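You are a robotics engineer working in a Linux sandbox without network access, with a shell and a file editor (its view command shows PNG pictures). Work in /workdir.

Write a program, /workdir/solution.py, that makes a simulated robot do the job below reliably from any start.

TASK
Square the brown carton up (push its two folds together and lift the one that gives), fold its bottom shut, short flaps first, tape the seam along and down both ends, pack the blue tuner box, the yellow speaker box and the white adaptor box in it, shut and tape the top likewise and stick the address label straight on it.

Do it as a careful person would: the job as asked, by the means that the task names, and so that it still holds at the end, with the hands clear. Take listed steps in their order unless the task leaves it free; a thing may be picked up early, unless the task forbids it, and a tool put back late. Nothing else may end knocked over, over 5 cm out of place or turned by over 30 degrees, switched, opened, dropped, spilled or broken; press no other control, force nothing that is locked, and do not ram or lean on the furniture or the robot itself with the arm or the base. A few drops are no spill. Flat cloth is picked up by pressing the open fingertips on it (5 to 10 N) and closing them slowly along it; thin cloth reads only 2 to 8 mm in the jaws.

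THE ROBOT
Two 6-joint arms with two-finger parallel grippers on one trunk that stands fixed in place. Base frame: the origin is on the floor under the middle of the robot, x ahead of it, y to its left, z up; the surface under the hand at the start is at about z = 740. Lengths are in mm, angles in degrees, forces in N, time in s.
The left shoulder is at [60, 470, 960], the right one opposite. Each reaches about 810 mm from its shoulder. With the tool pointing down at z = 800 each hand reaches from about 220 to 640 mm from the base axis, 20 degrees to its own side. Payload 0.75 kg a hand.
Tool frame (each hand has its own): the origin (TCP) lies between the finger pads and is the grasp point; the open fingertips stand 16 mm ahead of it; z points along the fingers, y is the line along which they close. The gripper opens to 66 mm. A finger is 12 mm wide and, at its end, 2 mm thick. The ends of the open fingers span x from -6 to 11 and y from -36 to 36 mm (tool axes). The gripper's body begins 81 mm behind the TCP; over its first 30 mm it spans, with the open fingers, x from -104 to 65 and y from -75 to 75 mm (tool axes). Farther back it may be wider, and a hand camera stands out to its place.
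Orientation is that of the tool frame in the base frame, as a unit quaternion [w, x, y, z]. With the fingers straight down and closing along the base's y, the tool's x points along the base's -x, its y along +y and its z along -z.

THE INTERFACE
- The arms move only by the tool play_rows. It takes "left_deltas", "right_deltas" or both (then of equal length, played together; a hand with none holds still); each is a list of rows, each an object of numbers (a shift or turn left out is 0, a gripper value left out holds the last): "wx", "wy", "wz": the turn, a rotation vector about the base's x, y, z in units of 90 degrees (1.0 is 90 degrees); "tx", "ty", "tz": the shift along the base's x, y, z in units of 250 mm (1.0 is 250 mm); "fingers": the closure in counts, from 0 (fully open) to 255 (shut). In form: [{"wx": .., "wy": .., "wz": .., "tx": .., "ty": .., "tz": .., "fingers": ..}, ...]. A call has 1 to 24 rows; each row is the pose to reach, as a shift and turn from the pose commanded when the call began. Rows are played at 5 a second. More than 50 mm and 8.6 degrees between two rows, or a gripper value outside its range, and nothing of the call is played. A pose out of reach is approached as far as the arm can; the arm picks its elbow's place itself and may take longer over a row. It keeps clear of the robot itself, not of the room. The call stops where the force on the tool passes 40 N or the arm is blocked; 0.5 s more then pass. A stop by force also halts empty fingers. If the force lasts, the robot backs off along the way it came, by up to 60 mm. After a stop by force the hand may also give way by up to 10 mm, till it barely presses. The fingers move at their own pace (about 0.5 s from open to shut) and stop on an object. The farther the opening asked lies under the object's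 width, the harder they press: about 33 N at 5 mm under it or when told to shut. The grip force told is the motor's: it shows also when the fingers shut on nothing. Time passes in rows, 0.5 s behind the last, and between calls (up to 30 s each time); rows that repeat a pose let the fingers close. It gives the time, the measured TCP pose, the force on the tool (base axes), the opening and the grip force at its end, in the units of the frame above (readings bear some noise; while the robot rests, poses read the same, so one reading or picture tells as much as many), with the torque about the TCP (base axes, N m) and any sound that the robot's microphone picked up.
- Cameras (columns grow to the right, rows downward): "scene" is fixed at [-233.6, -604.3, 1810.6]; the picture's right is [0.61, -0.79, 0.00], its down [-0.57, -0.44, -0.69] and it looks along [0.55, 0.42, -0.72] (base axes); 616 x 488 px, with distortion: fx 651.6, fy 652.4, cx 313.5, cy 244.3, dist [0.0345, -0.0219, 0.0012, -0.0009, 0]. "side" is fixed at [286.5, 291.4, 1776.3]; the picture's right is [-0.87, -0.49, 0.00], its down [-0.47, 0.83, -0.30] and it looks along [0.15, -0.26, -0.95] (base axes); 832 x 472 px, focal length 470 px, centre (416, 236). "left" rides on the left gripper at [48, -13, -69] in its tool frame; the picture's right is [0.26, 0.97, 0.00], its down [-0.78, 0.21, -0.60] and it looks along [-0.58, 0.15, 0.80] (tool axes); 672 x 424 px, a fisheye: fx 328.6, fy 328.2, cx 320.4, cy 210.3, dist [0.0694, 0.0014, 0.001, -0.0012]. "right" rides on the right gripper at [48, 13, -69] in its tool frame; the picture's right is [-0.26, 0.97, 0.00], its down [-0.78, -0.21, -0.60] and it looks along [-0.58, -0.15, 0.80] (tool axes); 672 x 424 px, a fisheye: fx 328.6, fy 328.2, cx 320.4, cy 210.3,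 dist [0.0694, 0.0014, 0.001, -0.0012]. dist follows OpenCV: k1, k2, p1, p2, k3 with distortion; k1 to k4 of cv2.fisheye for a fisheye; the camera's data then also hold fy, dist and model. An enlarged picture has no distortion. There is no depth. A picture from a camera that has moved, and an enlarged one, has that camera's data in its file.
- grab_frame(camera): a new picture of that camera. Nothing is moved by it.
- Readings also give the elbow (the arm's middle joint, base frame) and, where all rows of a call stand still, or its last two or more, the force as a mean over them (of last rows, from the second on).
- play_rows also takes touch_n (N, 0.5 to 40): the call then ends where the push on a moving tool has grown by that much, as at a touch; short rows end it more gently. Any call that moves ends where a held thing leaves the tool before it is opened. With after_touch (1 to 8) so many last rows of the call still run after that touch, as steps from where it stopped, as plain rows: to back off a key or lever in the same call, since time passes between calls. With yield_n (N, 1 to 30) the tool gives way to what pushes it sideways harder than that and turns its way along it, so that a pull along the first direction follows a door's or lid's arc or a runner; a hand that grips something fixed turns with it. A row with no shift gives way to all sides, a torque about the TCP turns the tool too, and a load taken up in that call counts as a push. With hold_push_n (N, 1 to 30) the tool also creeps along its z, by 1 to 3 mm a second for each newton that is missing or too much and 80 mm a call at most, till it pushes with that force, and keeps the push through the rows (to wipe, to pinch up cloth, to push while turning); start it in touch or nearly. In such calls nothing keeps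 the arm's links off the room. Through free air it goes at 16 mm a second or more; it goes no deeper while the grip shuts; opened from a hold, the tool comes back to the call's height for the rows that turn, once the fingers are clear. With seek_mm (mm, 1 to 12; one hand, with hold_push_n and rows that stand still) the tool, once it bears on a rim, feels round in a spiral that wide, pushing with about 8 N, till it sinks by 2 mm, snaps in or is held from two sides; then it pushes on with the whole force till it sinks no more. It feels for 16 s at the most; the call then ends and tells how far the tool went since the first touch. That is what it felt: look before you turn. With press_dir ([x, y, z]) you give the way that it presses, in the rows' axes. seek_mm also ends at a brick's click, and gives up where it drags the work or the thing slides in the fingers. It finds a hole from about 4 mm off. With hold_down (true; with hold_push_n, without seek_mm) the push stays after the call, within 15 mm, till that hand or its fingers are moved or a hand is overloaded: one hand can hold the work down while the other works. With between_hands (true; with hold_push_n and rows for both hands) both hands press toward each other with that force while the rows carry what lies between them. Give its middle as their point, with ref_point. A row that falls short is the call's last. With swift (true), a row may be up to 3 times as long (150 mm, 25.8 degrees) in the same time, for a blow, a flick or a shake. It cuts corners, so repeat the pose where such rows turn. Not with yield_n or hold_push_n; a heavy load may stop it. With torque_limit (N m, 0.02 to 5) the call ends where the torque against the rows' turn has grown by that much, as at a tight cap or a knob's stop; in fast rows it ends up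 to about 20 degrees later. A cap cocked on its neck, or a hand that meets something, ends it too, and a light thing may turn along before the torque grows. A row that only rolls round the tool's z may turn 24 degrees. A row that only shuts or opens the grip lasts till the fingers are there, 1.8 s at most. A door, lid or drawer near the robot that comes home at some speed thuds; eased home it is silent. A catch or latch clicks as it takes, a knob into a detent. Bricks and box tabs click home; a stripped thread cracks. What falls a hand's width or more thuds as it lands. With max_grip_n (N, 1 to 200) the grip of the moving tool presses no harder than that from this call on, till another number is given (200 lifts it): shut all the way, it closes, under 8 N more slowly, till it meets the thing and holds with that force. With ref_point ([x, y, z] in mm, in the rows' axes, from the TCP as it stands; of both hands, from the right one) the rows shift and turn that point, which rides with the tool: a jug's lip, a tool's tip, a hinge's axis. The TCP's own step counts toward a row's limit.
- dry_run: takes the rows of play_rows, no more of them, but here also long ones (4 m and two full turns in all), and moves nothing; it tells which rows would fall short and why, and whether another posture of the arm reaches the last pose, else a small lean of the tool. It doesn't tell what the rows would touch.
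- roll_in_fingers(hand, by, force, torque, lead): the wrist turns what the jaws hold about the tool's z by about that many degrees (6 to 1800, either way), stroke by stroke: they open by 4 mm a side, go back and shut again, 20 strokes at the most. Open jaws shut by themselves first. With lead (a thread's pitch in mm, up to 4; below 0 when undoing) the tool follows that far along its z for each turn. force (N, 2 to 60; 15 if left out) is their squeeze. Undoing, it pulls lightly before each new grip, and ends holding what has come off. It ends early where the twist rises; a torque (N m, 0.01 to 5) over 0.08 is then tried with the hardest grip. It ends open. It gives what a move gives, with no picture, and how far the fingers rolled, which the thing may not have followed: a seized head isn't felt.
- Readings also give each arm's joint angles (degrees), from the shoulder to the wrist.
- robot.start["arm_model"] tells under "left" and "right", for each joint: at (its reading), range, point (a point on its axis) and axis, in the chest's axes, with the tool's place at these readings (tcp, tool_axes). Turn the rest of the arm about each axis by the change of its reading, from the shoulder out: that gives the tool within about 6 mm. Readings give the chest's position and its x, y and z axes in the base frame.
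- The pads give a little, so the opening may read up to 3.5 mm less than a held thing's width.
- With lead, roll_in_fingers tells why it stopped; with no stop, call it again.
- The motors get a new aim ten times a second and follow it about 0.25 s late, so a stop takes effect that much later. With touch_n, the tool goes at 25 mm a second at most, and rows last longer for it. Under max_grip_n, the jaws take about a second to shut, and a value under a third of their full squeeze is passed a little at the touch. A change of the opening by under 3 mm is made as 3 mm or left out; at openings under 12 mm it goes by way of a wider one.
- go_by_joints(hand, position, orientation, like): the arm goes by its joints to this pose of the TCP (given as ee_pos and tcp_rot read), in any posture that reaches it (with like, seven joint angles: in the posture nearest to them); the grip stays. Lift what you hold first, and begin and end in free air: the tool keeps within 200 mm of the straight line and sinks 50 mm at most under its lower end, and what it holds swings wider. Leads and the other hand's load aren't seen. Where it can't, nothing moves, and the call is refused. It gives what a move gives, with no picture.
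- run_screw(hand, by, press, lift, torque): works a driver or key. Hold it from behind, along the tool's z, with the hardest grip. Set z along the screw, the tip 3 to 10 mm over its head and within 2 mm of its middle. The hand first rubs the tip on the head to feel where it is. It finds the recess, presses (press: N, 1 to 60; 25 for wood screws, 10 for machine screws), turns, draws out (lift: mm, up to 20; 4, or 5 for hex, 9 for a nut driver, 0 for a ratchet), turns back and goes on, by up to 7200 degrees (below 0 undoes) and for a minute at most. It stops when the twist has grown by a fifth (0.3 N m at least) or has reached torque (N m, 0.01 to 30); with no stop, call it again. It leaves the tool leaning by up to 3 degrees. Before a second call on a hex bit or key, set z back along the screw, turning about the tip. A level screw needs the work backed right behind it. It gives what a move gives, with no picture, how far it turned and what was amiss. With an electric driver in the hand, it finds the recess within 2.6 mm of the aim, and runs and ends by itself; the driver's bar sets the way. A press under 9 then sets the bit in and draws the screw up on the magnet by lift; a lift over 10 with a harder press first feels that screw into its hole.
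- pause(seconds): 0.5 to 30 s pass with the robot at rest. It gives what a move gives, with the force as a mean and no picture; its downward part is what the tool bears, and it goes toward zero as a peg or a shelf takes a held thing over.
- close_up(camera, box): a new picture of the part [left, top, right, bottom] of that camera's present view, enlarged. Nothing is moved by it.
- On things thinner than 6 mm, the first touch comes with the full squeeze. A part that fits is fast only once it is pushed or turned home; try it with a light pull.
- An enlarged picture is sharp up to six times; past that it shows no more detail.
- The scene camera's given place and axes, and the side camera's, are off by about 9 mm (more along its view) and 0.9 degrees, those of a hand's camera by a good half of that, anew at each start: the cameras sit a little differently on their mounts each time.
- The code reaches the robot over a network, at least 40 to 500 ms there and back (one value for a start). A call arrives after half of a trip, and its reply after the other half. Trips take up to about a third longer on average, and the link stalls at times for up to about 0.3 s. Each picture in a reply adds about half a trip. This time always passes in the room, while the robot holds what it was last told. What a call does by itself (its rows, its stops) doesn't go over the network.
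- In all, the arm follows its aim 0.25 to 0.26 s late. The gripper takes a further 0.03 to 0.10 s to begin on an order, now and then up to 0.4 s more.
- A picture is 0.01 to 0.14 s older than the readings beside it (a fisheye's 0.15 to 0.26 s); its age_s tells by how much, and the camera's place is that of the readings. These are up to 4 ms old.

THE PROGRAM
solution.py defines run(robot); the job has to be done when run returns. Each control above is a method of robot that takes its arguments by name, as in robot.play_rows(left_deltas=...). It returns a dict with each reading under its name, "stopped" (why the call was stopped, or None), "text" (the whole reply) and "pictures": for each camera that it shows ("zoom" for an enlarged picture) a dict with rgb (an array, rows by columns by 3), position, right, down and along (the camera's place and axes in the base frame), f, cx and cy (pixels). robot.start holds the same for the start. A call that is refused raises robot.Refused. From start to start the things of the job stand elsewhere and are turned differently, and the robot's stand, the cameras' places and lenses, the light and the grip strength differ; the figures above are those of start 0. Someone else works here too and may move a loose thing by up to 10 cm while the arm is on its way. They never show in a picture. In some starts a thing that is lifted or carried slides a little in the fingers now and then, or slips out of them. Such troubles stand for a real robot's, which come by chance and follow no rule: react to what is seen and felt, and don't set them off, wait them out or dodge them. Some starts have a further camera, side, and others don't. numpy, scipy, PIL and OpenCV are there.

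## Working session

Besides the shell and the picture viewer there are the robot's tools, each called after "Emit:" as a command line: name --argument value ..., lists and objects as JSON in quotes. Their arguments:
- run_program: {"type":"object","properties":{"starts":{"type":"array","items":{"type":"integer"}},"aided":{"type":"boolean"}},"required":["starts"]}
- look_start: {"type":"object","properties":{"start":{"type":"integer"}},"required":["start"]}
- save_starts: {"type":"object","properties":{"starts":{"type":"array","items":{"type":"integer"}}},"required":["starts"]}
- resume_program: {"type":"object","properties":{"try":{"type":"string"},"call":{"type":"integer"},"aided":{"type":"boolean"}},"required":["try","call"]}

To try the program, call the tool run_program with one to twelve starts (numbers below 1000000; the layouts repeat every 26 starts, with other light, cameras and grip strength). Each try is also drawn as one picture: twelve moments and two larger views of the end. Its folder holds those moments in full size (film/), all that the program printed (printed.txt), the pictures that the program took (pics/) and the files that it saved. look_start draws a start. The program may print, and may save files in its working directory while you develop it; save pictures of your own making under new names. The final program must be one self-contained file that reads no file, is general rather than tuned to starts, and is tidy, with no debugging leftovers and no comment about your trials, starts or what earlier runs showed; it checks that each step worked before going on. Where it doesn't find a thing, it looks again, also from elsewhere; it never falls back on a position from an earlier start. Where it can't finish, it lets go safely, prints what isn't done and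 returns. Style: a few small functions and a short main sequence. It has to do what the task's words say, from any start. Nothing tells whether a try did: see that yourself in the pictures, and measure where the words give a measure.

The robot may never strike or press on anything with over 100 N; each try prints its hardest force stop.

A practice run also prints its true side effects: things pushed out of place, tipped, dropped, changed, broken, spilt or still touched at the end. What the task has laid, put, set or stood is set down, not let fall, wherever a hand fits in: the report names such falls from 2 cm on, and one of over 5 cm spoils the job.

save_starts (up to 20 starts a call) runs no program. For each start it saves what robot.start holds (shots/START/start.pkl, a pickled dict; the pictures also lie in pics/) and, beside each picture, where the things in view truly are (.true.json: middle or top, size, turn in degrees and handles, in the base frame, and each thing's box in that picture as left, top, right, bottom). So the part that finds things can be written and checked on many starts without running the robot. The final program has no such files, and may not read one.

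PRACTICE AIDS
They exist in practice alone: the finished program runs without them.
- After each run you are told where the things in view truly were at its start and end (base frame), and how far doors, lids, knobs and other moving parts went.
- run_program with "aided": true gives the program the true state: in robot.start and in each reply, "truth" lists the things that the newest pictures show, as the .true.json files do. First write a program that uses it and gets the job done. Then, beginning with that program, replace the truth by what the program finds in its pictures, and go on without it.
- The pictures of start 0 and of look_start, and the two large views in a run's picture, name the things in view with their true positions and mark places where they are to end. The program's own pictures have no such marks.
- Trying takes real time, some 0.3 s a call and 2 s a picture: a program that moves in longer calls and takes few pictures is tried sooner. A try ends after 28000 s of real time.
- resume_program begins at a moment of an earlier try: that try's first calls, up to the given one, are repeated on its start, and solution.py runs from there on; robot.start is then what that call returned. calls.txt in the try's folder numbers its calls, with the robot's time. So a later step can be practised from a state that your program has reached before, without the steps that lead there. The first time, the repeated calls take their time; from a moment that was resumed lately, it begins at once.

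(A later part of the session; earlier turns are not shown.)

View /tmp/m.png

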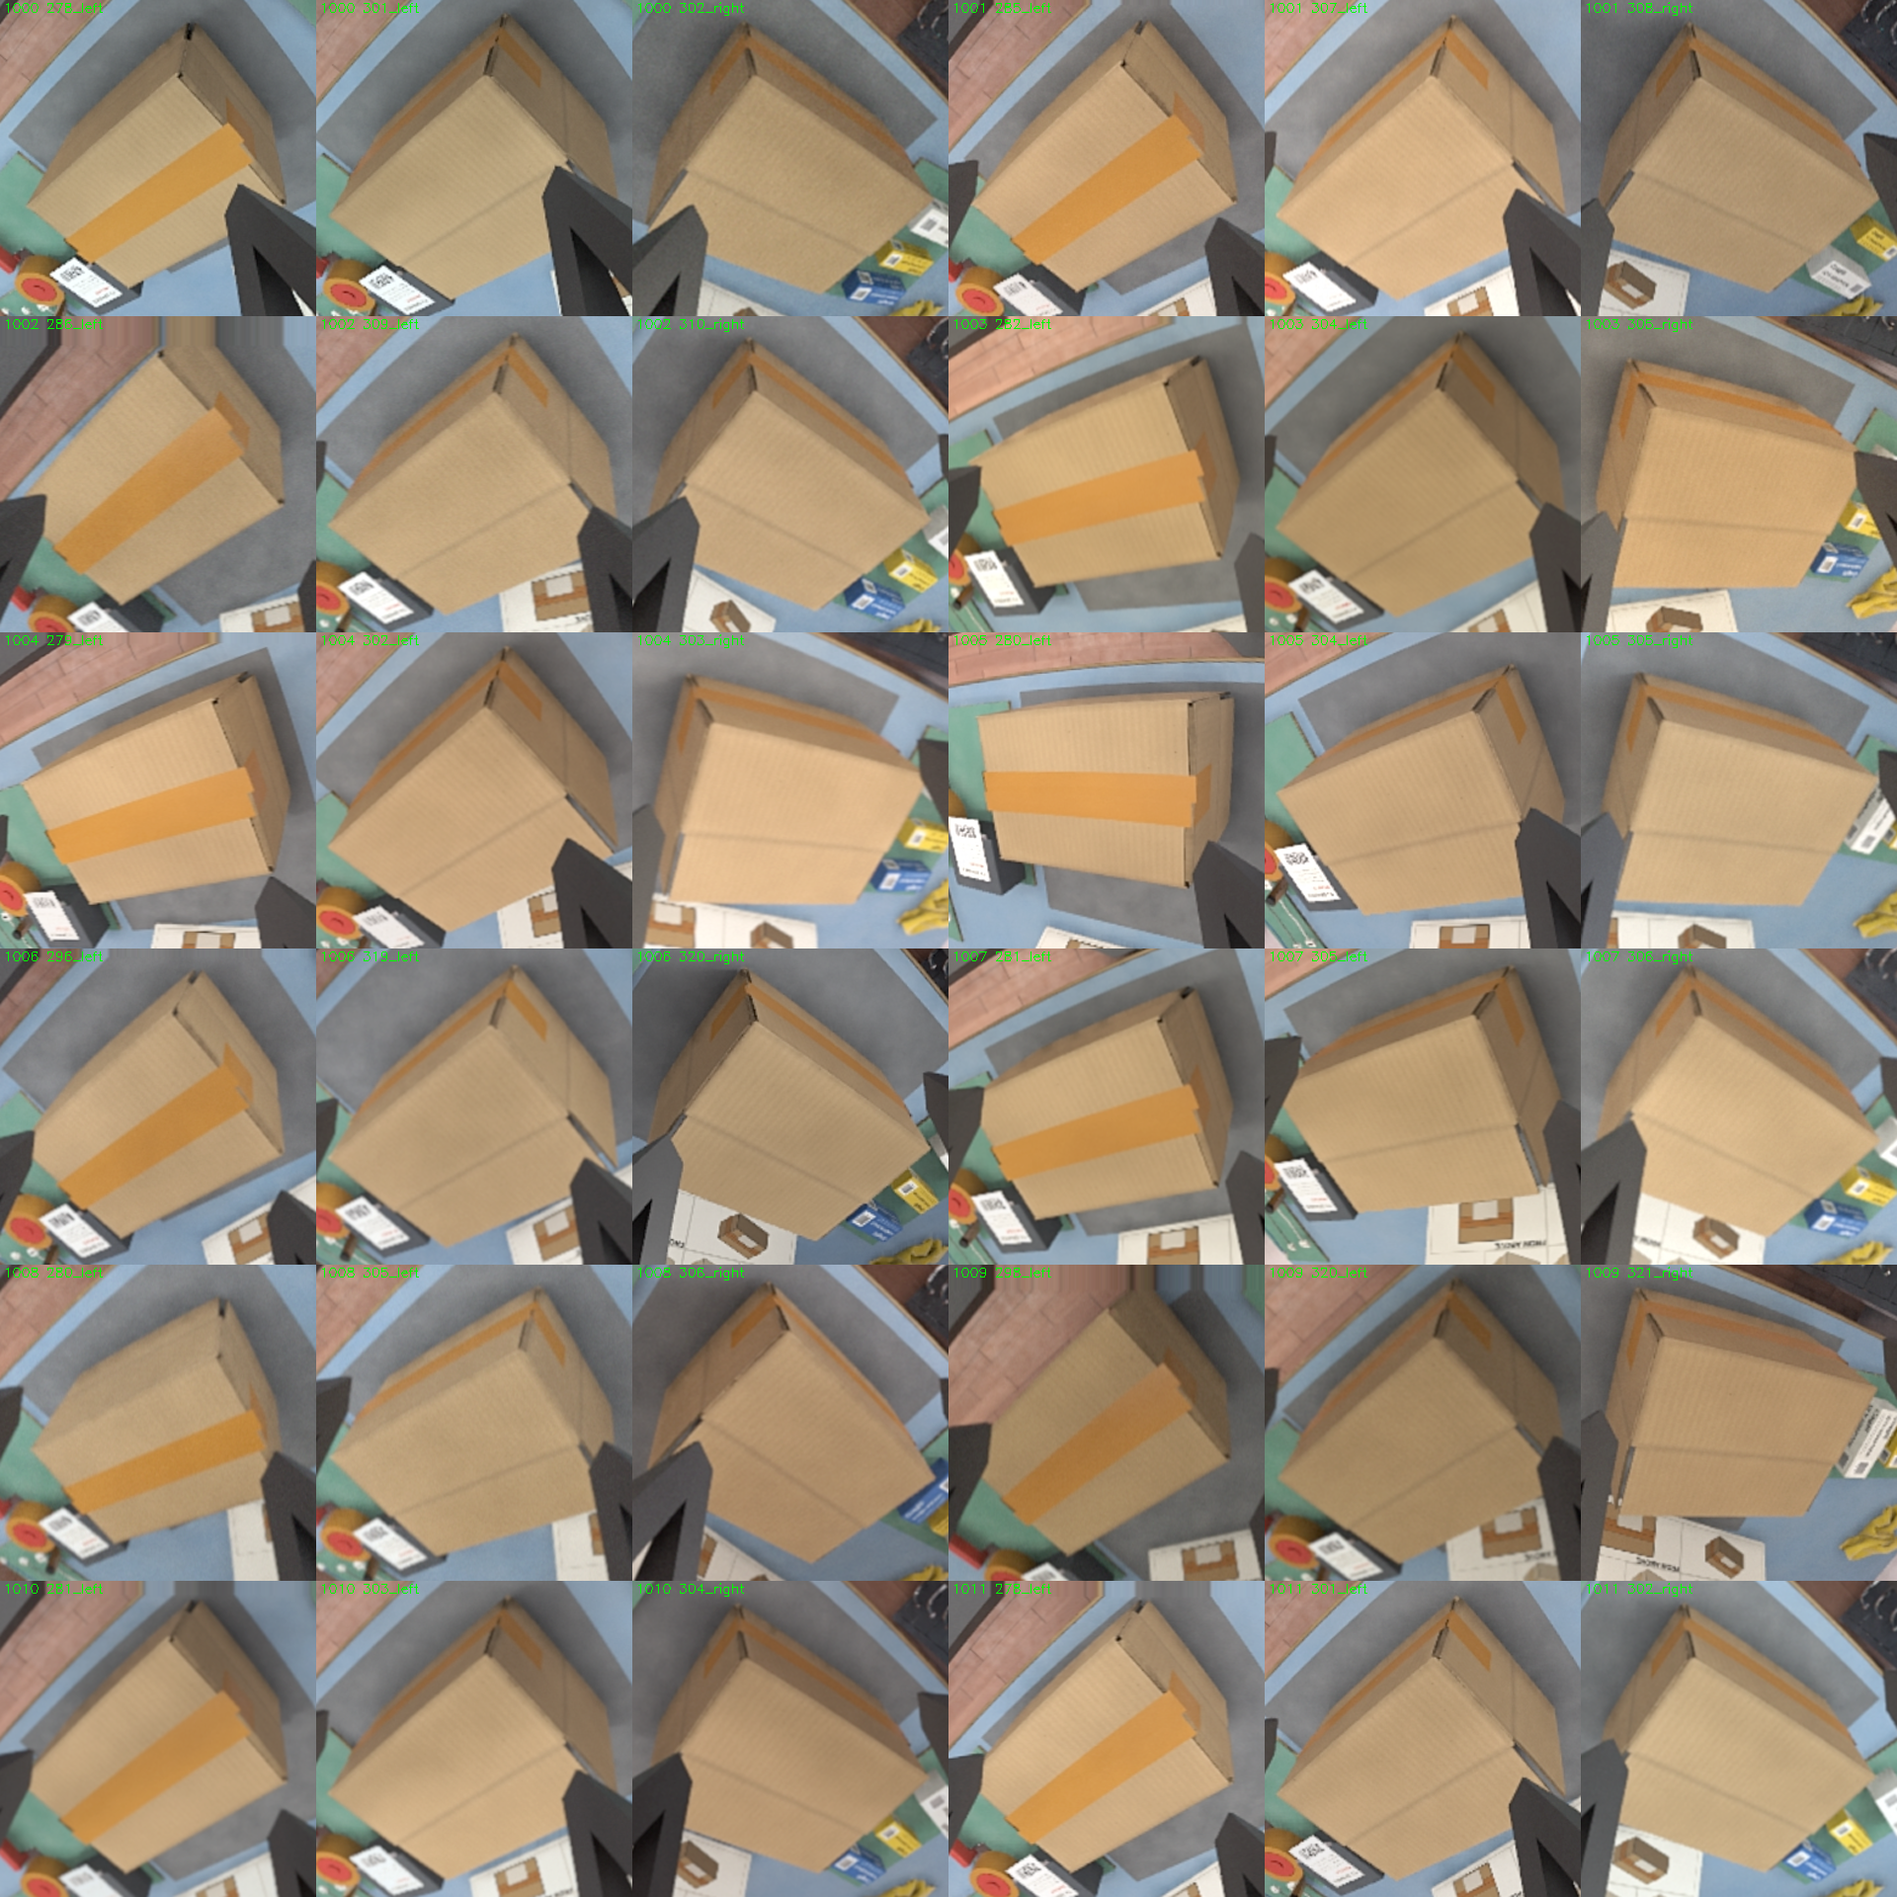

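```bash
cd /workdir && python3 t/crops.py 087 top >/dev/null
```

```text
(no output)
```

View /tmp/m.png

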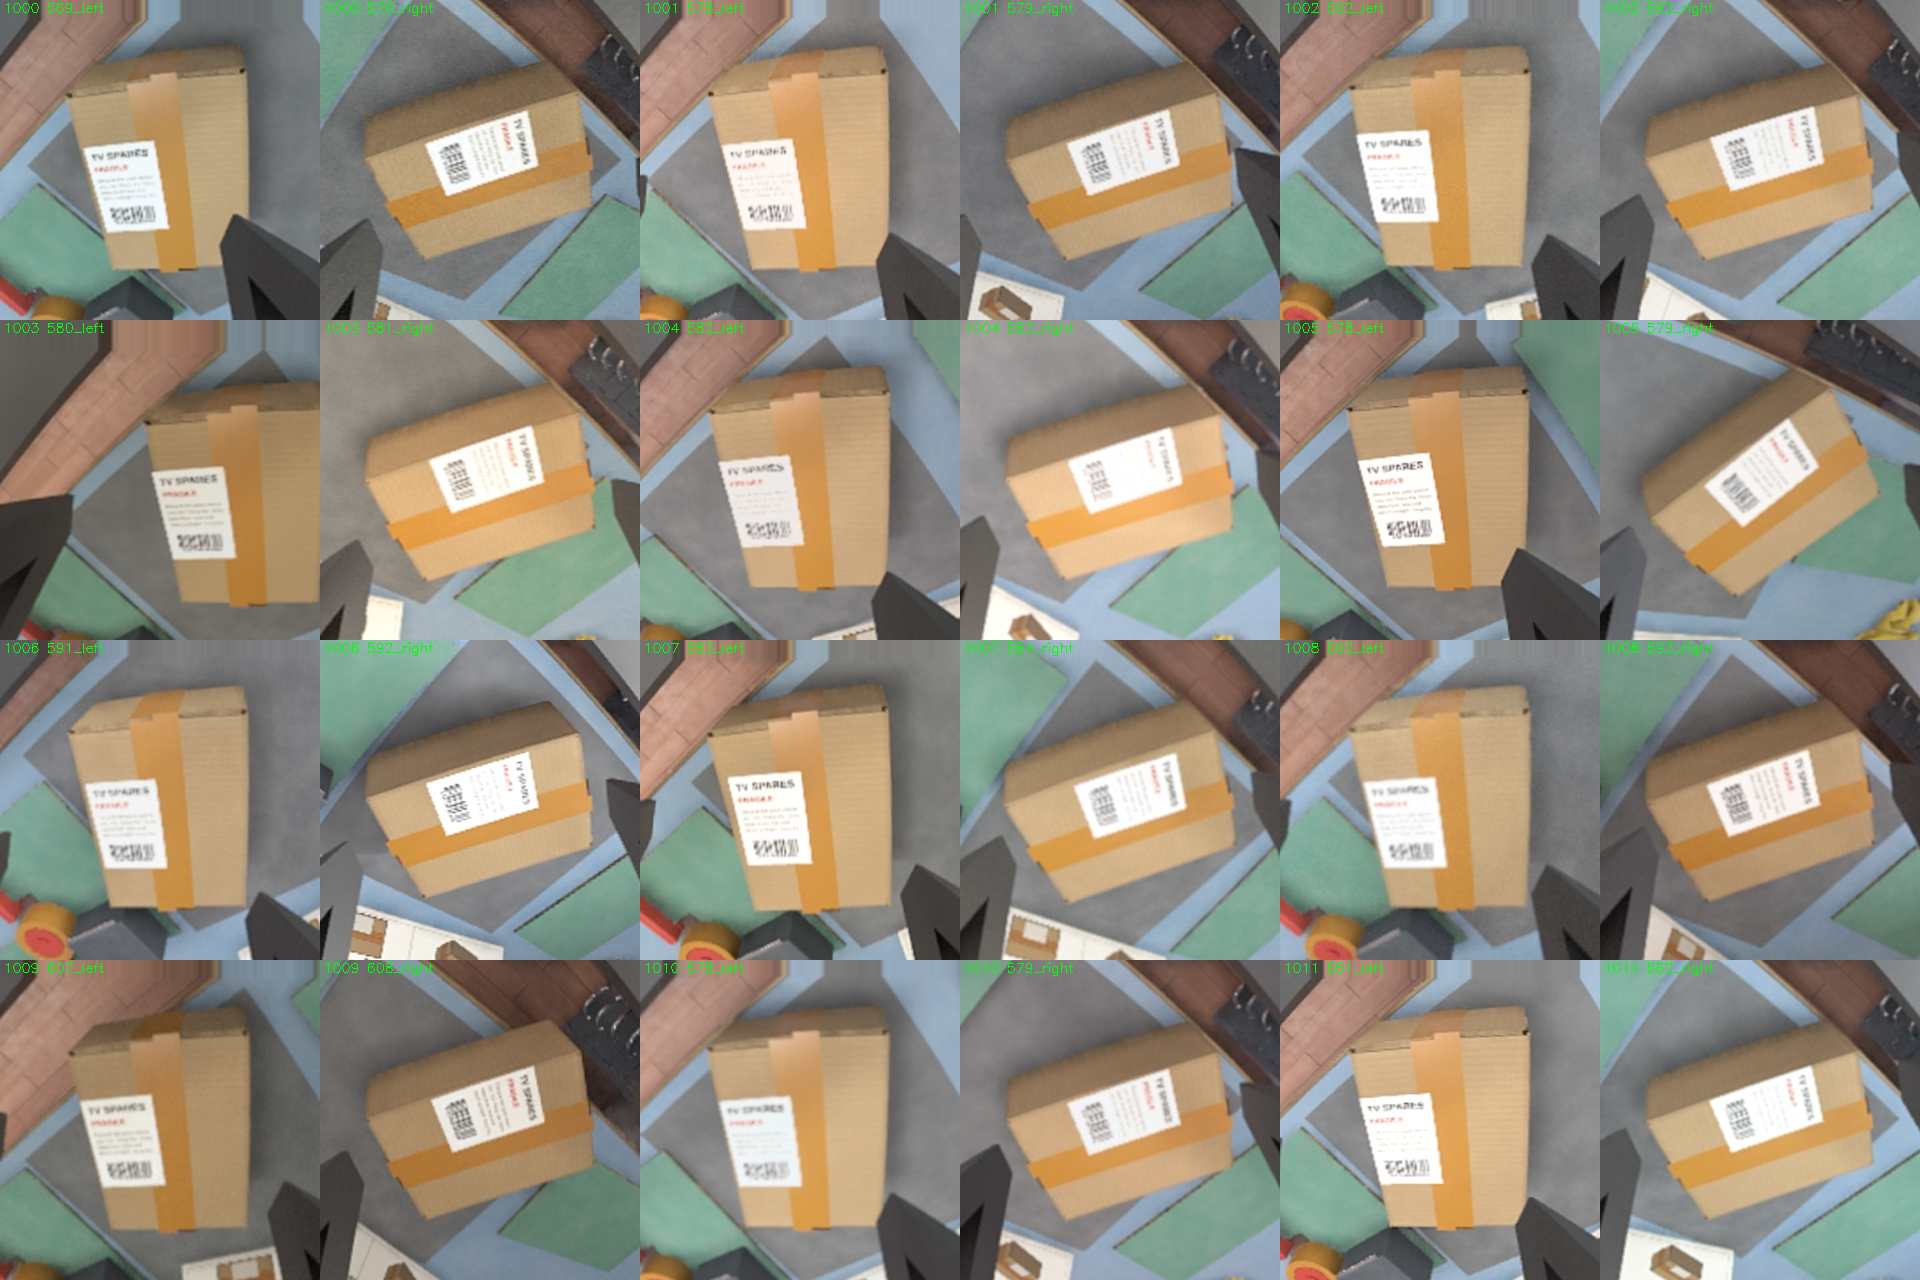

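```bash
cd /workdir && cat > t/far.py <<'E'
import sys,glob,os,cv2,numpy as np
cells=[]
for d in sorted(glob.glob('/workdir/runs/%s*'%sys.argv[1])):
    fs=sorted(f for f in glob.glob(d+'/pics/*.png'))
    f=[f for f in fs[-7:-4] if f.endswith('right.png')][-1]
    im=cv2.imread(f)[0:210,400:672]
    c=cv2.resize(im,None,fx=1.75,fy=1.75,interpolation=cv2.INTER_CUBIC).astype(float)
    c=np.clip(255*(c/255)**.75,0,255).astype(np.uint8)
    cv2.putText(c,f.split('/')[-3][-4:]+' '+os.path.basename(f)[:-4],(3,12),0,.45,(0,255,0)); cells.append(c)
cols=4; cells+=[cells[0]*0]*(-len(cells)%cols)
cv2.imwrite('/tmp/m.png',np.vstack([np.hstack(cells[i:i+cols]) for i in range(0,len(cells),cols)]))
E
python3 t/far.py 087; grep -n "ends" -A28 t/hook.py | head -90
```

```text
228:            keep('ends.pkl', dict(after=bot.carton, views=[slim(v) for v in views]))
```

View /tmp/m.png

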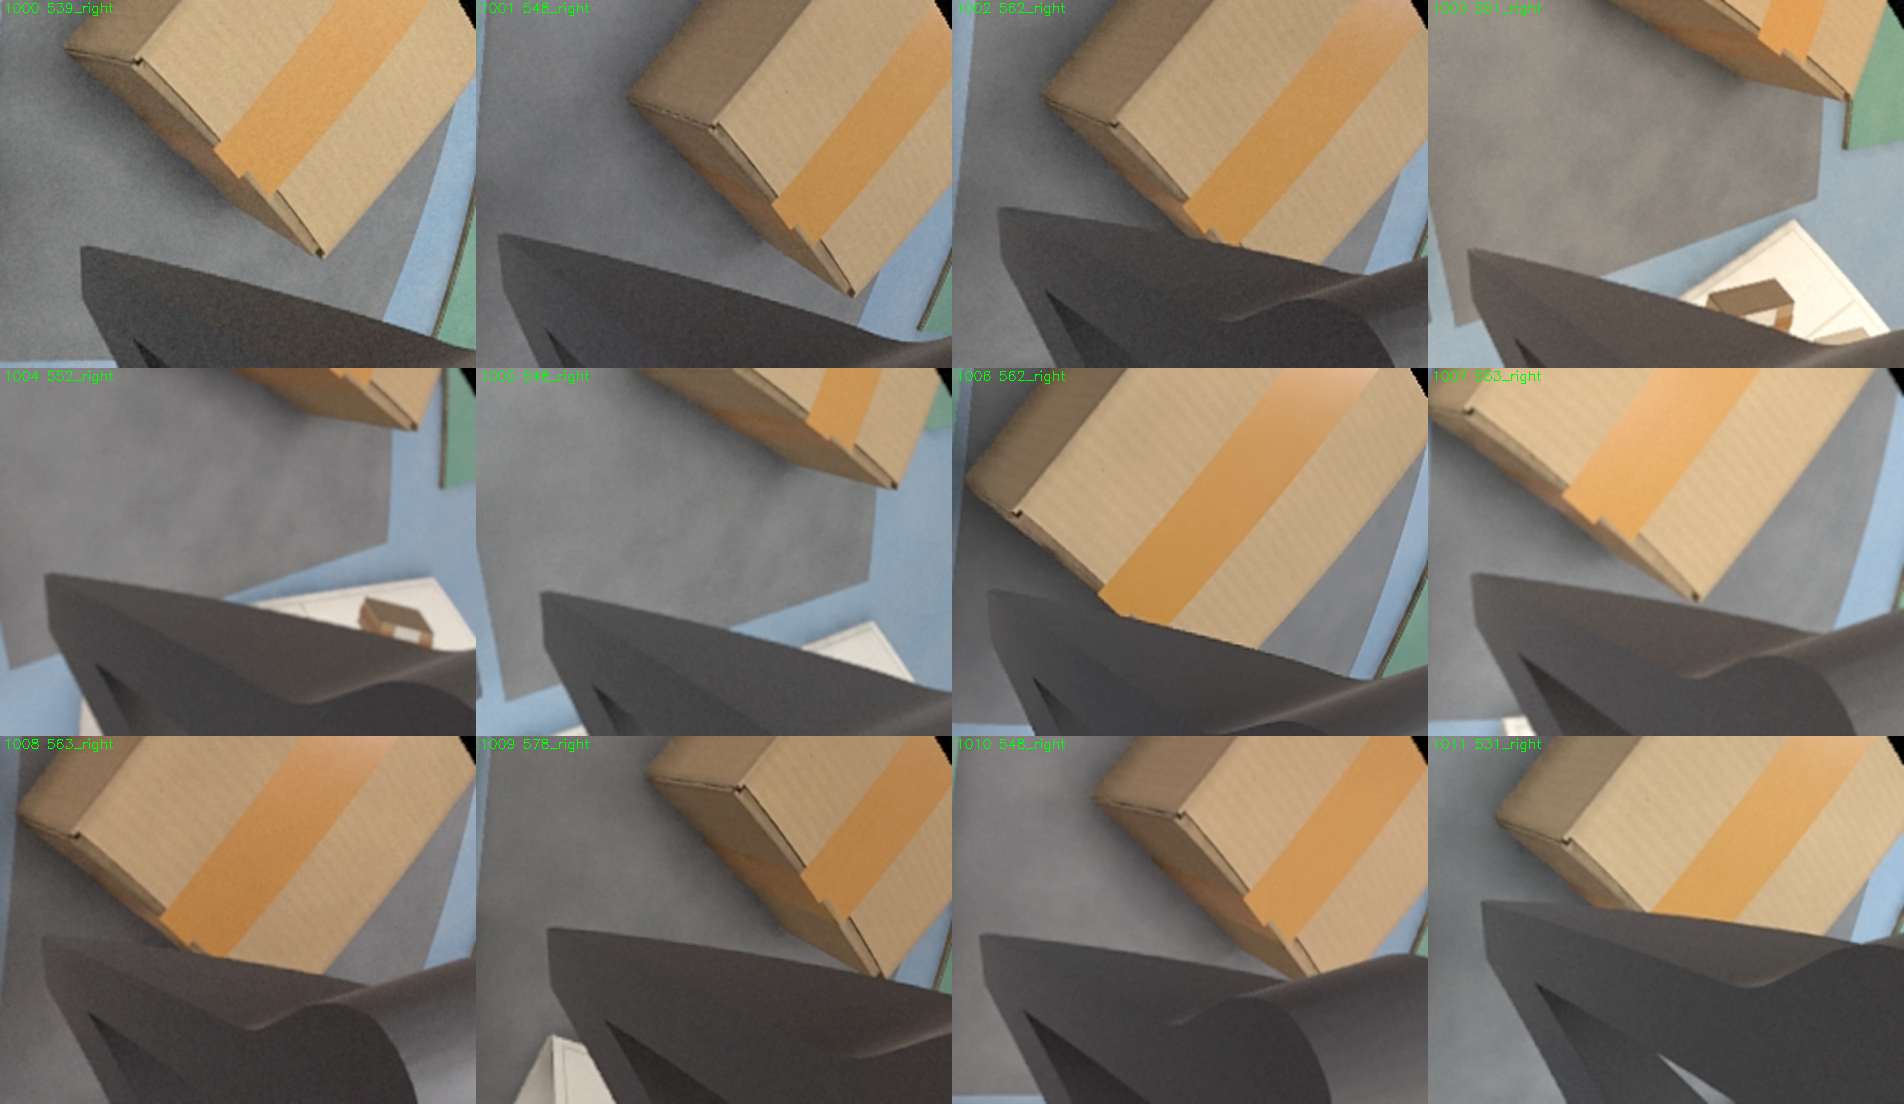

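View /workdir/runs/087_start1006/film.png

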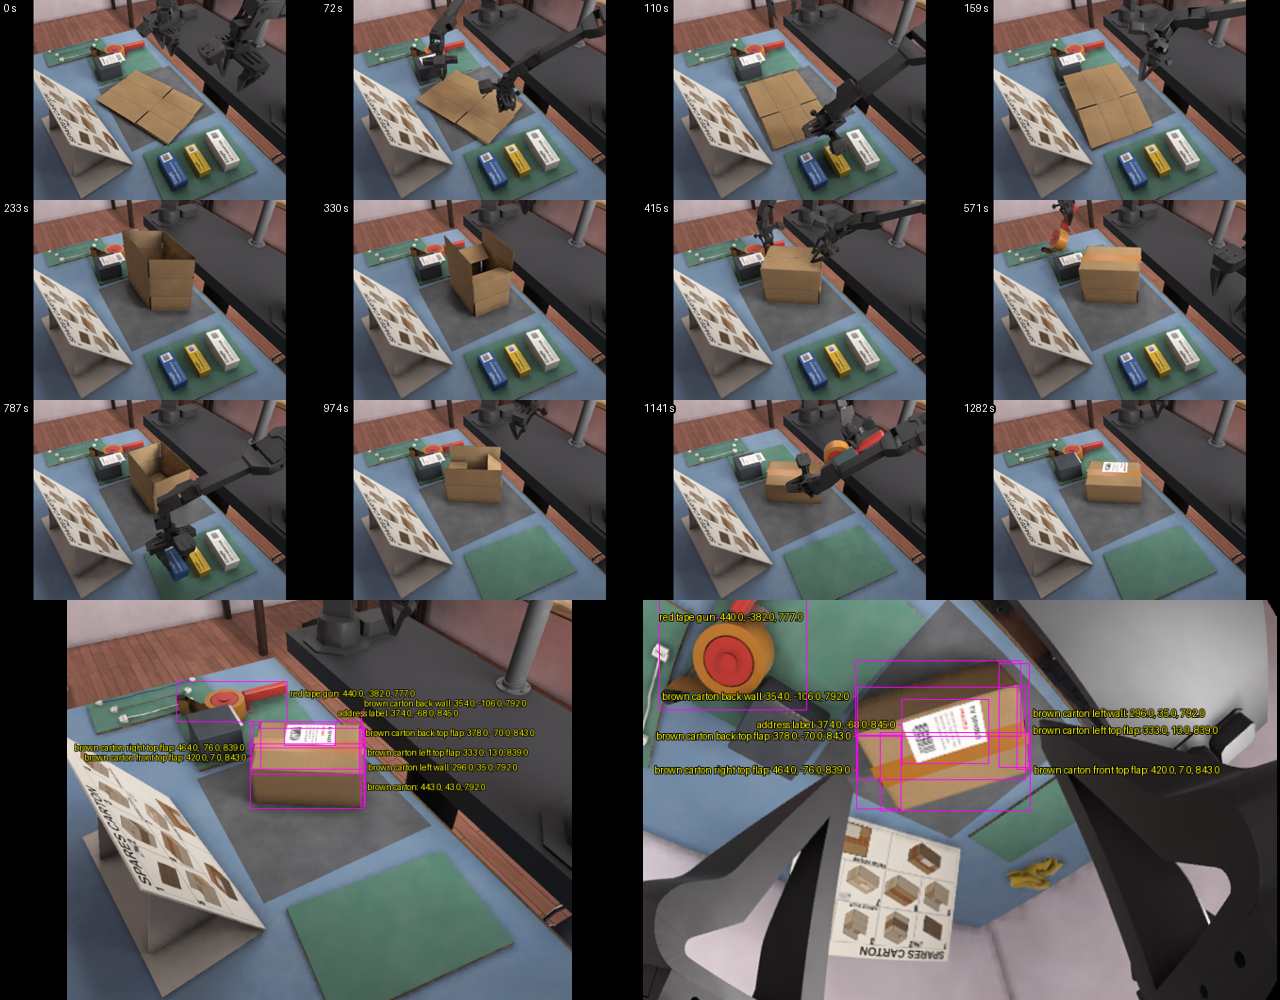

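Emit:
run_program --starts '[1012,1013,1014,1015,1016,1017,1018,1019,1020,1021,1022,1023]'

```text
start 1012: the program ran to its end; ended at 1400 s after 497 calls; force stops 0; side effects: none; picture: runs/088_start1012/film.png
truly, at the start (base frame, mm): brown carton middle [467.0, 75.0, 742.0], turned -90.0 degrees; blue tuner box middle [572.0, 330.0, 768.0], turned -86.0 degrees; brown carton inside top [422.0, 75.0, 829.0], turned -90.0 degrees; yellow speaker box middle [477.0, 330.0, 766.0], turned -90.0 degrees; white adaptor box middle [377.0, 330.0, 772.0], turned -93.0 degrees; address label middle [537.0, -315.0, 823.0], turned -90.0 degrees; order board middle [467.0, 330.0, 744.0], turned -90.0 degrees; brown carton back bottom flap middle [373.0, -95.0, 752.0], turned to 0.1 degrees (shut 90.0, open 0.0); brown carton right bottom flap middle [377.0, -130.0, 745.0], turned to -0.1 degrees (shut 90.0, open 0.0); brown carton front bottom flap middle [373.0, 75.0, 742.0], turned to -0.0 degrees (shut 90.0, open 0.0); brown carton back wall middle [467.0, -95.0, 752.0], turned to 178.0 degrees (shut 90.0, open 0.0); brown carton left bottom flap middle [377.0, 110.0, 749.0], turned to 0.1 degrees (shut 90.0, open 0.0); brown carton left wall middle [467.0, 110.0, 749.0], turned to 2.0 degrees (shut 90.0, open 0.0); brown carton right wall middle [467.0, -130.0, 745.0], turned to 2.0 degrees (shut 90.0, open 0.0); brown carton left top flap middle [557.0, 110.0, 749.0], turned to 0.1 degrees (shut 90.0, open 0.0); brown carton front top flap middle [561.0, 75.0, 742.0], turned to -0.0 degrees (shut 90.0, open 0.0)
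truly, at the end (base frame, mm): brown carton middle [446.0, 42.0, 792.0], turned -33.0 degrees; blue tuner box middle [356.0, -3.0, 767.0], turned 58.0 degrees; yellow speaker box middle [346.0, 5.0, 805.0], turned -126.0 degrees; white adaptor box middle [408.0, -37.0, 767.0], turned -121.0 degrees; address label middle [370.0, -69.0, 845.0], turned 59.0 degrees; brown carton left top flap middle [336.0, 12.0, 839.0], turned to 89.9 degrees (shut 90.0, open 0.0); brown carton front top flap middle [422.0, 6.0, 843.0], turned to 90.2 degrees (shut 90.0, open 0.0); brown carton back top flap middle [380.0, -71.0, 843.0], turned to 90.2 degrees (shut 90.0, open 0.0); brown carton left wall middle [299.0, 34.0, 792.0], turned to 87.7 degrees (shut 90.0, open 0.0); brown carton back wall middle [356.0, -107.0, 792.0], turned to 92.3 degrees (shut 90.0, open 0.0); brown carton right top flap middle [466.0, -77.0, 837.0], turned to 92.9 degrees (shut 90.0, open 0.0); brown carton left bottom flap middle [336.0, 12.0, 745.0], turned to 89.7 degrees (shut 90.0, open 0.0); brown carton right wall middle [503.0, -99.0, 792.0], turned to 87.7 degrees (shut 90.0, open 0.0)
truly, parts that move: brown carton back bottom flap turns from 90 (shut) to 0 (open) degrees: 0.1 at the start, -9.8 to 90.4 on the way, 90 at the end; brown carton right bottom flap turns from 90 (shut) to 0 (open) degrees: -0.1 at the start, -0.1 to 166.6 on the way, 89.9 at the end; brown carton front bottom flap turns from 90 (shut) to 0 (open) degrees: -0 at the start, -2.7 to 90.4 on the way, 90 at the end; brown carton back wall turns from 90 (shut) to 0 (open) degrees: 178 at the start, 45 to 178 on the way, 92.3 at the end; brown carton left bottom flap turns from 90 (shut) to 0 (open) degrees: 0.1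 at the start, 0.1 to 165.1 on the way, 89.7 at the end; brown carton left wall turns from 90 (shut) to 0 (open) degrees: 2 at the start, 2 to 135 on the way, 87.7 at the end; brown carton right wall turns from 90 (shut) to 0 (open) degrees: 2 at the start, 2 to 135 on the way, 87.7 at the end; brown carton left top flap turns from 90 (shut) to 0 (open) degrees: 0.1 at the start, -1.2 to 96.7 on the way, 89.9 at the end
The carton is packed, taped and labelled.

start 1013: the program ran to its end; ended at 1230 s after 510 calls; force stops 0; side effects: none; picture: runs/088_start1013/film.png
truly, at the start (base frame, mm): brown carton middle [467.0, 75.0, 742.0], turned -90.0 degrees; blue tuner box middle [572.0, 330.0, 768.0], turned -87.0 degrees; brown carton inside top [422.0, 75.0, 829.0], turned -90.0 degrees; yellow speaker box middle [477.0, 330.0, 766.0], turned -90.0 degrees; white adaptor box middle [377.0, 330.0, 772.0], turned -93.0 degrees; address label middle [537.0, -315.0, 823.0], turned -90.0 degrees; brown carton back bottom flap middle [373.0, -95.0, 752.0], turned to 0.1 degrees (shut 90.0, open 0.0); brown carton back wall middle [467.0, -95.0, 752.0], turned to 178.0 degrees (shut 90.0, open 0.0); brown carton front bottom flap middle [373.0, 75.0, 742.0], turned to -0.0 degrees (shut 90.0, open 0.0); brown carton left bottom flap middle [377.0, 110.0, 749.0], turned to 0.1 degrees (shut 90.0, open 0.0); brown carton left wall middle [467.0, 110.0, 749.0], turned to 2.0 degrees (shut 90.0, open 0.0); brown carton back top flap middle [561.0, -95.0, 752.0], turned to 0.1 degrees (shut 90.0, open 0.0); brown carton front top flap middle [561.0, 75.0, 742.0], turned to -0.0 degrees (shut 90.0, open 0.0); brown carton left top flap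 middle [557.0, 110.0, 749.0], turned to 0.1 degrees (shut 90.0, open 0.0); order board middle [467.0, 330.0, 744.0], turned -90.0 degrees; label feeder middle [563.0, -315.0, 785.0], turned -90.0 degrees
truly, at the end (base frame, mm): brown carton middle [449.0, 40.0, 792.0], turned -34.0 degrees; blue tuner box middle [361.0, -5.0, 767.0], turned 54.0 degrees; yellow speaker box middle [350.0, 4.0, 805.0], turned -126.0 degrees; white adaptor box middle [413.0, -39.0, 769.0], turned -124.0 degrees; address label middle [372.0, -70.0, 845.0], turned 56.0 degrees; brown carton left top flap middle [339.0, 13.0, 839.0], turned to 89.9 degrees (shut 90.0, open 0.0); brown carton front top flap middle [425.0, 5.0, 843.0], turned to 90.2 degrees (shut 90.0, open 0.0); brown carton back top flap middle [381.0, -71.0, 843.0], turned to 90.2 degrees (shut 90.0, open 0.0); brown carton left wall middle [302.0, 36.0, 792.0], turned to 87.8 degrees (shut 90.0, open 0.0); brown carton back wall middle [357.0, -106.0, 792.0], turned to 92.2 degrees (shut 90.0, open 0.0); brown carton right top flap middle [467.0, -79.0, 839.0], turned to 89.9 degrees (shut 90.0, open 0.0); brown carton left bottom flap middle [339.0, 13.0, 745.0], turned to 89.7 degrees (shut 90.0, open 0.0)
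truly, parts that move: brown carton back bottom flap turns from 90 (shut) to 0 (open) degrees: 0.1 at the start, -10.4 to 90.4 on the way, 90 at the end; brown carton back wall turns from 90 (shut) to 0 (open) degrees: 178 at the start, 45 to 178 on the way, 92.2 at the end; brown carton front bottom flap turns from 90 (shut) to 0 (open) degrees: -0 at the start, -2.8 to 90.4 on the way, 90 at the end; brown carton left bottom flap turns from 90 (shut) to 0 (open) degrees: 0.1 at the start, 0 to 166.4 on the way, 89.7 at the end; brown carton left wall turns from 90 (shut) to 0 (open) degrees: 2 at the start, 2 to 135 on the way, 87.8 at the end; brown carton back top flap turns from 90 (shut) to 0 (open) degrees: 0.1 at the start, -0.8 to 90.3 on the way, 90.2 at the end; brown carton front top flap turns from 90 (shut) to 0 (open) degrees: -0 at the start, -1.2 to 90.3 on the way, 90.2 at the end; brown carton left top flap turns from 90 (shut) to 0 (open) degrees: 0.1 at the start, -1.2 to 100.6 on the way, 89.9 at the end
The carton is packed, taped and labelled.

start 1014: the program ran to its end; ended at 1433 s after 537 calls; force stops 0; side effects: none; picture: runs/088_start1014/film.png
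truly, at the start (base frame, mm): brown carton middle [432.0, -24.0, 742.0], turned -88.0 degrees; blue tuner box middle [438.0, 407.0, 768.0], turned 5.0 degrees; brown carton inside top [387.0, -26.0, 829.0], turned -88.0 degrees; yellow speaker box middle [440.0, 312.0, 766.0], turned 1.0 degrees; white adaptor box middle [442.0, 212.0, 772.0], turned -2.0 degrees; address label middle [522.0, -402.0, 823.0], turned -89.0 degrees; brown carton back bottom flap middle [343.0, -197.0, 752.0], turned to 0.1 degrees (shut 90.0, open 0.0); brown carton front bottom flap middle [338.0, -27.0, 742.0], turned to -0.0 degrees (shut 90.0, open 0.0); brown carton left bottom flap middle [341.0, 8.0, 749.0], turned to 0.1 degrees (shut 90.0, open 0.0); brown carton back wall middle [437.0, -194.0, 752.0], turned to 178.0 degrees (shut 90.0, open 0.0); brown carton left wall middle [431.0, 11.0, 749.0], turned to 2.0 degrees (shut 90.0, open 0.0); brown carton right wall middle [438.0, -230.0, 745.0], turned to 2.0 degrees (shut 90.0, open 0.0); brown carton back top flap middle [531.0, -191.0, 752.0], turned to 0.1 degrees (shut 90.0, open 0.0); brown carton front top flap middle [526.0, -21.0, 742.0], turned to -0.0 degrees (shut 90.0, open 0.0); order board middle [440.0, 302.0, 744.0], turned 1.0 degrees; brown carton left top flap middle [521.0, 14.0, 749.0], turned to 0.1 degrees (shut 90.0, open 0.0)
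truly, at the end (base frame, mm): brown carton middle [450.0, 44.0, 792.0], turned -33.0 degrees; blue tuner box middle [362.0, 0.0, 767.0], turned 54.0 degrees; brown carton inside top [403.0, -29.0, 748.0], turned -33.0 degrees; yellow speaker box middle [351.0, 7.0, 805.0], turned 52.0 degrees; white adaptor box middle [413.0, -34.0, 767.0], turned 59.0 degrees; address label middle [375.0, -65.0, 845.0], turned 58.0 degrees; brown carton left top flap middle [341.0, 13.0, 839.0], turned to 89.9 degrees (shut 90.0, open 0.0); brown carton front top flap middle [427.0, 8.0, 843.0], turned to 90.2 degrees (shut 90.0, open 0.0); brown carton back top flap middle [385.0, -69.0, 843.0], turned to 90.2 degrees (shut 90.0, open 0.0); brown carton left wall middle [304.0, 35.0, 792.0], turned to 87.9 degrees (shut 90.0, open 0.0); brown carton right top flap middle [471.0, -75.0, 837.0], turned to 92.9 degrees (shut 90.0, open 0.0); brown carton back wall middle [361.0, -105.0, 792.0], turned to 92.1 degrees (shut 90.0, open 0.0); brown carton left bottom flap middle [341.0, 13.0, 745.0], turned to 89.7 degrees (shut 90.0, open 0.0); brown carton front bottom flap middle [427.0, 8.0, 742.0], turned to 90.0 degrees (shut 90.0, open 0.0)
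truly, parts that move: brown carton back bottom flap turns from 90 (shut) to 0 (open) degrees: 0.1 at the start, -9.5 to 90.4 on the way, 90 at the end; brown carton front bottom flap turns from 90 (shut) to 0 (open) degrees: -0 at the start, -2.7 to 90.4 on the way, 90 at the end; brown carton left bottom flap turns from 90 (shut) to 0 (open) degrees: 0.1 at the start, -3.8 to 164.5 on the way, 89.7 at the end; brown carton back wall turns from 90 (shut) to 0 (open) degrees: 178 at the start, 45 to 178 on the way, 92.1 at the end; brown carton left wall turns from 90 (shut) to 0 (open) degrees: 2 at the start, 2 to 135 on the way, 87.9 at the end; brown carton right wall turns from 90 (shut) to 0 (open) degrees: 2 at the start, 2 to 135 on the way, 87.9 at the end; brown carton back top flap turns from 90 (shut) to 0 (open) degrees: 0.1 at the start, -2.3 to 90.4 on the way, 90.2 at the end; brown carton front top flap turns from 90 (shut) to 0 (open) degrees: -0 at the start, -1.1 to 90.3 on the way, 90.2 at the end
pack_box again: stopped in row 6 (left hand): the held thing left the tool; the commanded pose is now the measured one
The carton is packed, taped and labelled.

start 1015: the program ran to its end; ended at 1379 s after 534 calls; force stops 0; side effects: none; picture: runs/088_start1015/film.png
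truly, at the start (base frame, mm): brown carton middle [467.0, 125.0, 742.0], turned -90.0 degrees; blue tuner box middle [572.0, 380.0, 768.0], turned -86.0 degrees; brown carton inside top [422.0, 125.0, 829.0], turned -90.0 degrees; yellow speaker box middle [477.0, 380.0, 766.0], turned -90.0 degrees; white adaptor box middle [377.0, 380.0, 772.0], turned -93.0 degrees; address label middle [537.0, -265.0, 823.0], turned -90.0 degrees; brown carton back bottom flap middle [373.0, -45.0, 752.0], turned to 0.1 degrees (shut 90.0, open 0.0); brown carton right bottom flap middle [377.0, -80.0, 745.0], turned to -0.1 degrees (shut 90.0, open 0.0); brown carton front bottom flap middle [373.0, 125.0, 742.0], turned to -0.0 degrees (shut 90.0, open 0.0); brown carton back wall middle [467.0, -45.0, 752.0], turned to 178.0 degrees (shut 90.0, open 0.0); brown carton left bottom flap middle [377.0, 160.0, 749.0], turned to 0.1 degrees (shut 90.0, open 0.0); brown carton right wall middle [467.0, -80.0, 745.0], turned to 2.0 degrees (shut 90.0, open 0.0); order board middle [467.0, 380.0, 744.0], turned -90.0 degrees; brown carton left wall middle [467.0, 160.0, 749.0], turned to 2.0 degrees (shut 90.0, open 0.0); brown carton back top flap middle [561.0, -45.0, 752.0], turned to 0.1 degrees (shut 90.0, open 0.0); brown carton right top flap middle [557.0, -80.0, 745.0], turned to -0.1 degrees (shut 90.0, open 0.0)
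truly, at the end (base frame, mm): brown carton middle [452.0, 39.0, 792.0], turned -34.0 degrees; blue tuner box middle [360.0, -3.0, 767.0], turned 53.0 degrees; yellow speaker box middle [350.0, 0.0, 805.0], turned 53.0 degrees; white adaptor box middle [414.0, -39.0, 767.0], turned -122.0 degrees; address label middle [376.0, -64.0, 845.0], turned 56.0 degrees; brown carton left top flap middle [341.0, 11.0, 839.0], turned to 89.9 degrees (shut 90.0, open 0.0); brown carton front top flap middle [427.0, 3.0, 843.0], turned to 90.2 degrees (shut 90.0, open 0.0); brown carton back top flap middle [384.0, -73.0, 843.0], turned to 90.2 degrees (shut 90.0, open 0.0); brown carton left wall middle [305.0, 34.0, 792.0], turned to 87.7 degrees (shut 90.0, open 0.0); brown carton back wall middle [360.0, -108.0, 792.0], turned to 92.3 degrees (shut 90.0, open 0.0); brown carton right top flap middle [470.0, -80.0, 838.0], turned to 91.6 degrees (shut 90.0, open 0.0); brown carton left bottom flap middle [341.0, 11.0, 745.0], turned to 89.7 degrees (shut 90.0, open 0.0)
truly, parts that move: brown carton back bottom flap turns from 90 (shut) to 0 (open) degrees: 0.1 at the start, -9.1 to 90.4 on the way, 90 at the end; brown carton right bottom flap turns from 90 (shut) to 0 (open) degrees: -0.1 at the start, -0.1 to 167.5 on the way, 89.9 at the end; brown carton front bottom flap turns from 90 (shut) to 0 (open) degrees: -0 at the start, -2.5 to 90.4 on the way, 90 at the end; brown carton back wall turns from 90 (shut) to 0 (open) degrees: 178 at the start, 45 to 178 on the way, 92.3 at the end; brown carton left bottom flap turns from 90 (shut) to 0 (open) degrees: 0.1 at the start, 0 to 163.2 on the way, 89.7 at the end; brown carton right wall turns from 90 (shut) to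 0 (open) degrees: 2 at the start, 2 to 135 on the way, 87.7 at the end; brown carton left wall turns from 90 (shut) to 0 (open) degrees: 2 at the start, 2 to 135 on the way, 87.7 at the end; brown carton back top flap turns from 90 (shut) to 0 (open) degrees: 0.1 at the start, -1.7 to 90.3 on the way, 90.2 at the end
pack_box again: stopped in row 7 (left hand): the held thing left the tool; the commanded pose is now the measured one
The carton is packed, taped and labelled.

start 1016: the program ran to its end; ended at 1512 s after 556 calls; force stops 0; side effects: none; picture: runs/088_start1016/film.png
truly, at the start (base frame, mm): brown carton middle [410.0, 59.0, 743.0], turned -84.0 degrees; blue tuner box middle [584.0, 369.0, 768.0], turned -91.0 degrees; brown carton inside top [366.0, 56.0, 830.0], turned -84.0 degrees; yellow speaker box middle [489.0, 377.0, 766.0], turned -94.0 degrees; white adaptor box middle [390.0, 385.0, 772.0], turned -98.0 degrees; address label middle [589.0, -297.0, 823.0], turned -106.0 degrees; brown carton back bottom flap middle [333.0, -119.0, 756.0], turned to 0.0 degrees (shut 90.0, open 0.0); brown carton back wall middle [427.0, -110.0, 755.0], turned to 178.0 degrees (shut 90.0, open 0.0); brown carton front bottom flap middle [317.0, 50.0, 744.0], turned to -0.0 degrees (shut 90.0, open 0.0); brown carton right bottom flap middle [340.0, -153.0, 749.0], turned to -0.0 degrees (shut 90.0, open 0.0); brown carton left bottom flap middle [317.0, 86.0, 750.0], turned to 0.0 degrees (shut 90.0, open 0.0); brown carton right wall middle [430.0, -145.0, 749.0], turned to 2.0 degrees (shut 90.0, open 0.0); brown carton left wall middle [407.0, 94.0, 750.0], turned to 2.0 degrees (shut 90.0, open 0.0); brown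 carton back top flap middle [520.0, -101.0, 755.0], turned to 0.0 degrees (shut 90.0, open 0.0); brown carton front top flap middle [503.0, 68.0, 743.0], turned to 0.2 degrees (shut 90.0, open 0.0); brown carton right top flap middle [519.0, -136.0, 749.0], turned to -0.0 degrees (shut 90.0, open 0.0)
truly, at the end (base frame, mm): brown carton middle [451.0, 56.0, 792.0], turned -34.0 degrees; blue tuner box middle [359.0, 10.0, 767.0], turned -127.0 degrees; brown carton inside top [402.0, -16.0, 748.0], turned -34.0 degrees; yellow speaker box middle [350.0, 18.0, 805.0], turned -128.0 degrees; white adaptor box middle [410.0, -25.0, 767.0], turned -122.0 degrees; address label middle [378.0, -50.0, 845.0], turned 56.0 degrees; brown carton left top flap middle [341.0, 27.0, 839.0], turned to 89.9 degrees (shut 90.0, open 0.0); brown carton back top flap middle [383.0, -56.0, 843.0], turned to 90.2 degrees (shut 90.0, open 0.0); brown carton front top flap middle [427.0, 20.0, 843.0], turned to 90.2 degrees (shut 90.0, open 0.0); brown carton left wall middle [304.0, 50.0, 792.0], turned to 87.7 degrees (shut 90.0, open 0.0); brown carton back wall middle [359.0, -92.0, 792.0], turned to 92.3 degrees (shut 90.0, open 0.0); brown carton right top flap middle [470.0, -63.0, 838.0], turned to 91.7 degrees (shut 90.0, open 0.0); brown carton left bottom flap middle [341.0, 27.0, 745.0], turned to 89.7 degrees (shut 90.0, open 0.0); brown carton right wall middle [506.0, -86.0, 792.0], turned to 87.7 degrees (shut 90.0, open 0.0)
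truly, parts that move: brown carton back bottom flap turns from 90 (shut) to 0 (open) degrees: 0 at the start, -9.9 to 90.4 on the way, 90 at the end; brown carton back wall turns from 90 (shut) to 0 (open) degrees: 178 at the start, 45 to 178 on the way, 92.3 at the end; brown carton front bottom flap turns from 90 (shut) to 0 (open) degrees: -0 at the start, -2.6 to 90.4 on the way, 90 at the end; brown carton right bottom flap turns from 90 (shut) to 0 (open) degrees: -0 at the start, -0 to 167.3 on the way, 92.1 at the end; brown carton left bottom flap turns from 90 (shut) to 0 (open) degrees: 0 at the start, 0 to 164.7 on the way, 89.7 at the end; brown carton right wall turns from 90 (shut) to 0 (open) degrees: 2 at the start, 2 to 135 on the way, 87.7 at the end; brown carton left wall turns from 90 (shut) to 0 (open) degrees: 2 at the start, 2 to 135 on the way, 87.7 at the end; brown carton back top flap turns from 90 (shut) to 0 (open) degrees: 0 at the start, -1.9 to 90.3 on the way, 90.2 at the end
The carton is packed, taped and labelled.

start 1017: the program ran to its end; ended at 1307 s after 525 calls; force stops 0; side effects: none; picture: runs/088_start1017/film.png
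truly, at the start (base frame, mm): blue tuner box middle [570.0, 303.0, 768.0], turned -82.0 degrees; brown carton inside top [409.0, -7.0, 830.0], turned -78.0 degrees; yellow speaker box middle [475.0, 296.0, 766.0], turned -86.0 degrees; white adaptor box middle [376.0, 289.0, 772.0], turned -89.0 degrees; address label middle [545.0, -349.0, 823.0], turned -93.0 degrees; brown carton left bottom flap middle [357.0, 17.0, 750.0], turned to 0.1 degrees (shut 90.0, open 0.0); brown carton front bottom flap middle [360.0, -18.0, 743.0], turned to -0.1 degrees (shut 90.0, open 0.0); brown carton back bottom flap middle [395.0, -184.0, 754.0], turned to -0.0 degrees (shut 90.0, open 0.0); brown carton left wall middle [445.0, 36.0, 749.0], turned to 2.0 degrees (shut 90.0, open 0.0); brown carton right bottom flap middle [406.0, -218.0, 748.0], turned to 0.4 degrees (shut 90.0, open 0.0); brown carton back wall middle [487.0, -165.0, 754.0], turned to 178.0 degrees (shut 90.0, open 0.0); order board middle [465.0, 296.0, 744.0], turned -86.0 degrees; brown carton right wall middle [494.0, -200.0, 747.0], turned to 2.0 degrees (shut 90.0, open 0.0); brown carton left top flap middle [533.0, 54.0, 749.0], turned to 0.1 degrees (shut 90.0, open 0.0); brown carton front top flap middle [544.0, 20.0, 743.0], turned to 0.2 degrees (shut 90.0, open 0.0); brown carton back top flap middle [579.0, -146.0, 753.0], turned to 0.0 degrees (shut 90.0, open 0.0)
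truly, at the end (base frame, mm): brown carton middle [440.0, 54.0, 792.0], turned -32.0 degrees; blue tuner box middle [352.0, 8.0, 767.0], turned 57.0 degrees; brown carton inside top [394.0, -20.0, 748.0], turned -32.0 degrees; yellow speaker box middle [342.0, 14.0, 805.0], turned 56.0 degrees; white adaptor box middle [404.0, -27.0, 769.0], turned -121.0 degrees; address label middle [361.0, -57.0, 845.0], turned 60.0 degrees; brown carton left top flap middle [331.0, 22.0, 839.0], turned to 90.0 degrees (shut 90.0, open 0.0); brown carton front top flap middle [417.0, 17.0, 843.0], turned to 90.2 degrees (shut 90.0, open 0.0); brown carton back top flap middle [376.0, -60.0, 843.0], turned to 90.2 degrees (shut 90.0, open 0.0); brown carton left wall middle [294.0, 43.0, 792.0], turned to 87.7 degrees (shut 90.0, open 0.0); brown carton back wall middle [353.0, -97.0, 792.0], turned to 92.3 degrees (shut 90.0, open 0.0); brown carton right top flap middle [463.0, -65.0, 836.0], turned to 94.7 degrees (shut 90.0, open 0.0); brown carton left bottom flap middle [331.0, 22.0, 745.0], turned to 89.7 degrees (shut 90.0, open 0.0); brown carton right wall middle [500.0, -87.0, 792.0], turned to 87.7 degrees (shut 90.0, open 0.0)
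truly, parts that move: brown carton left bottom flap turns from 90 (shut) to 0 (open) degrees: 0.1 at the start, 0.1 to 164.7 on the way, 89.7 at the end; brown carton front bottom flap turns from 90 (shut) to 0 (open) degrees: -0.1 at the start, -2.3 to 90.4 on the way, 90 at the end; brown carton back bottom flap turns from 90 (shut) to 0 (open) degrees: -0 at the start, -10.5 to 90.4 on the way, 90 at the end; brown carton left wall turns from 90 (shut) to 0 (open) degrees: 2 at the start, 2 to 135 on the way, 87.7 at the end; brown carton right bottom flap turns from 90 (shut) to 0 (open) degrees: 0.4 at the start, 0.3 to 166.3 on the way, 89.7 at the end; brown carton back wall turns from 90 (shut) to 0 (open) degrees: 178 at the start, 45 to 178 on the way, 92.3 at the end; brown carton right wall turns from 90 (shut) to 0 (open) degrees: 2 at the start, 2 to 135 on the way, 87.7 at the end; brown carton left top flap turns from 90 (shut) to 0 (open) degrees: 0.1 at the start, -1.2 to 100.6 on the way, 90 at the end
The carton is packed, taped and labelled.

start 1018: the program ran to its end; ended at 1530 s after 532 calls; force stops 0; side effects: none; picture: runs/088_start1018/film.png
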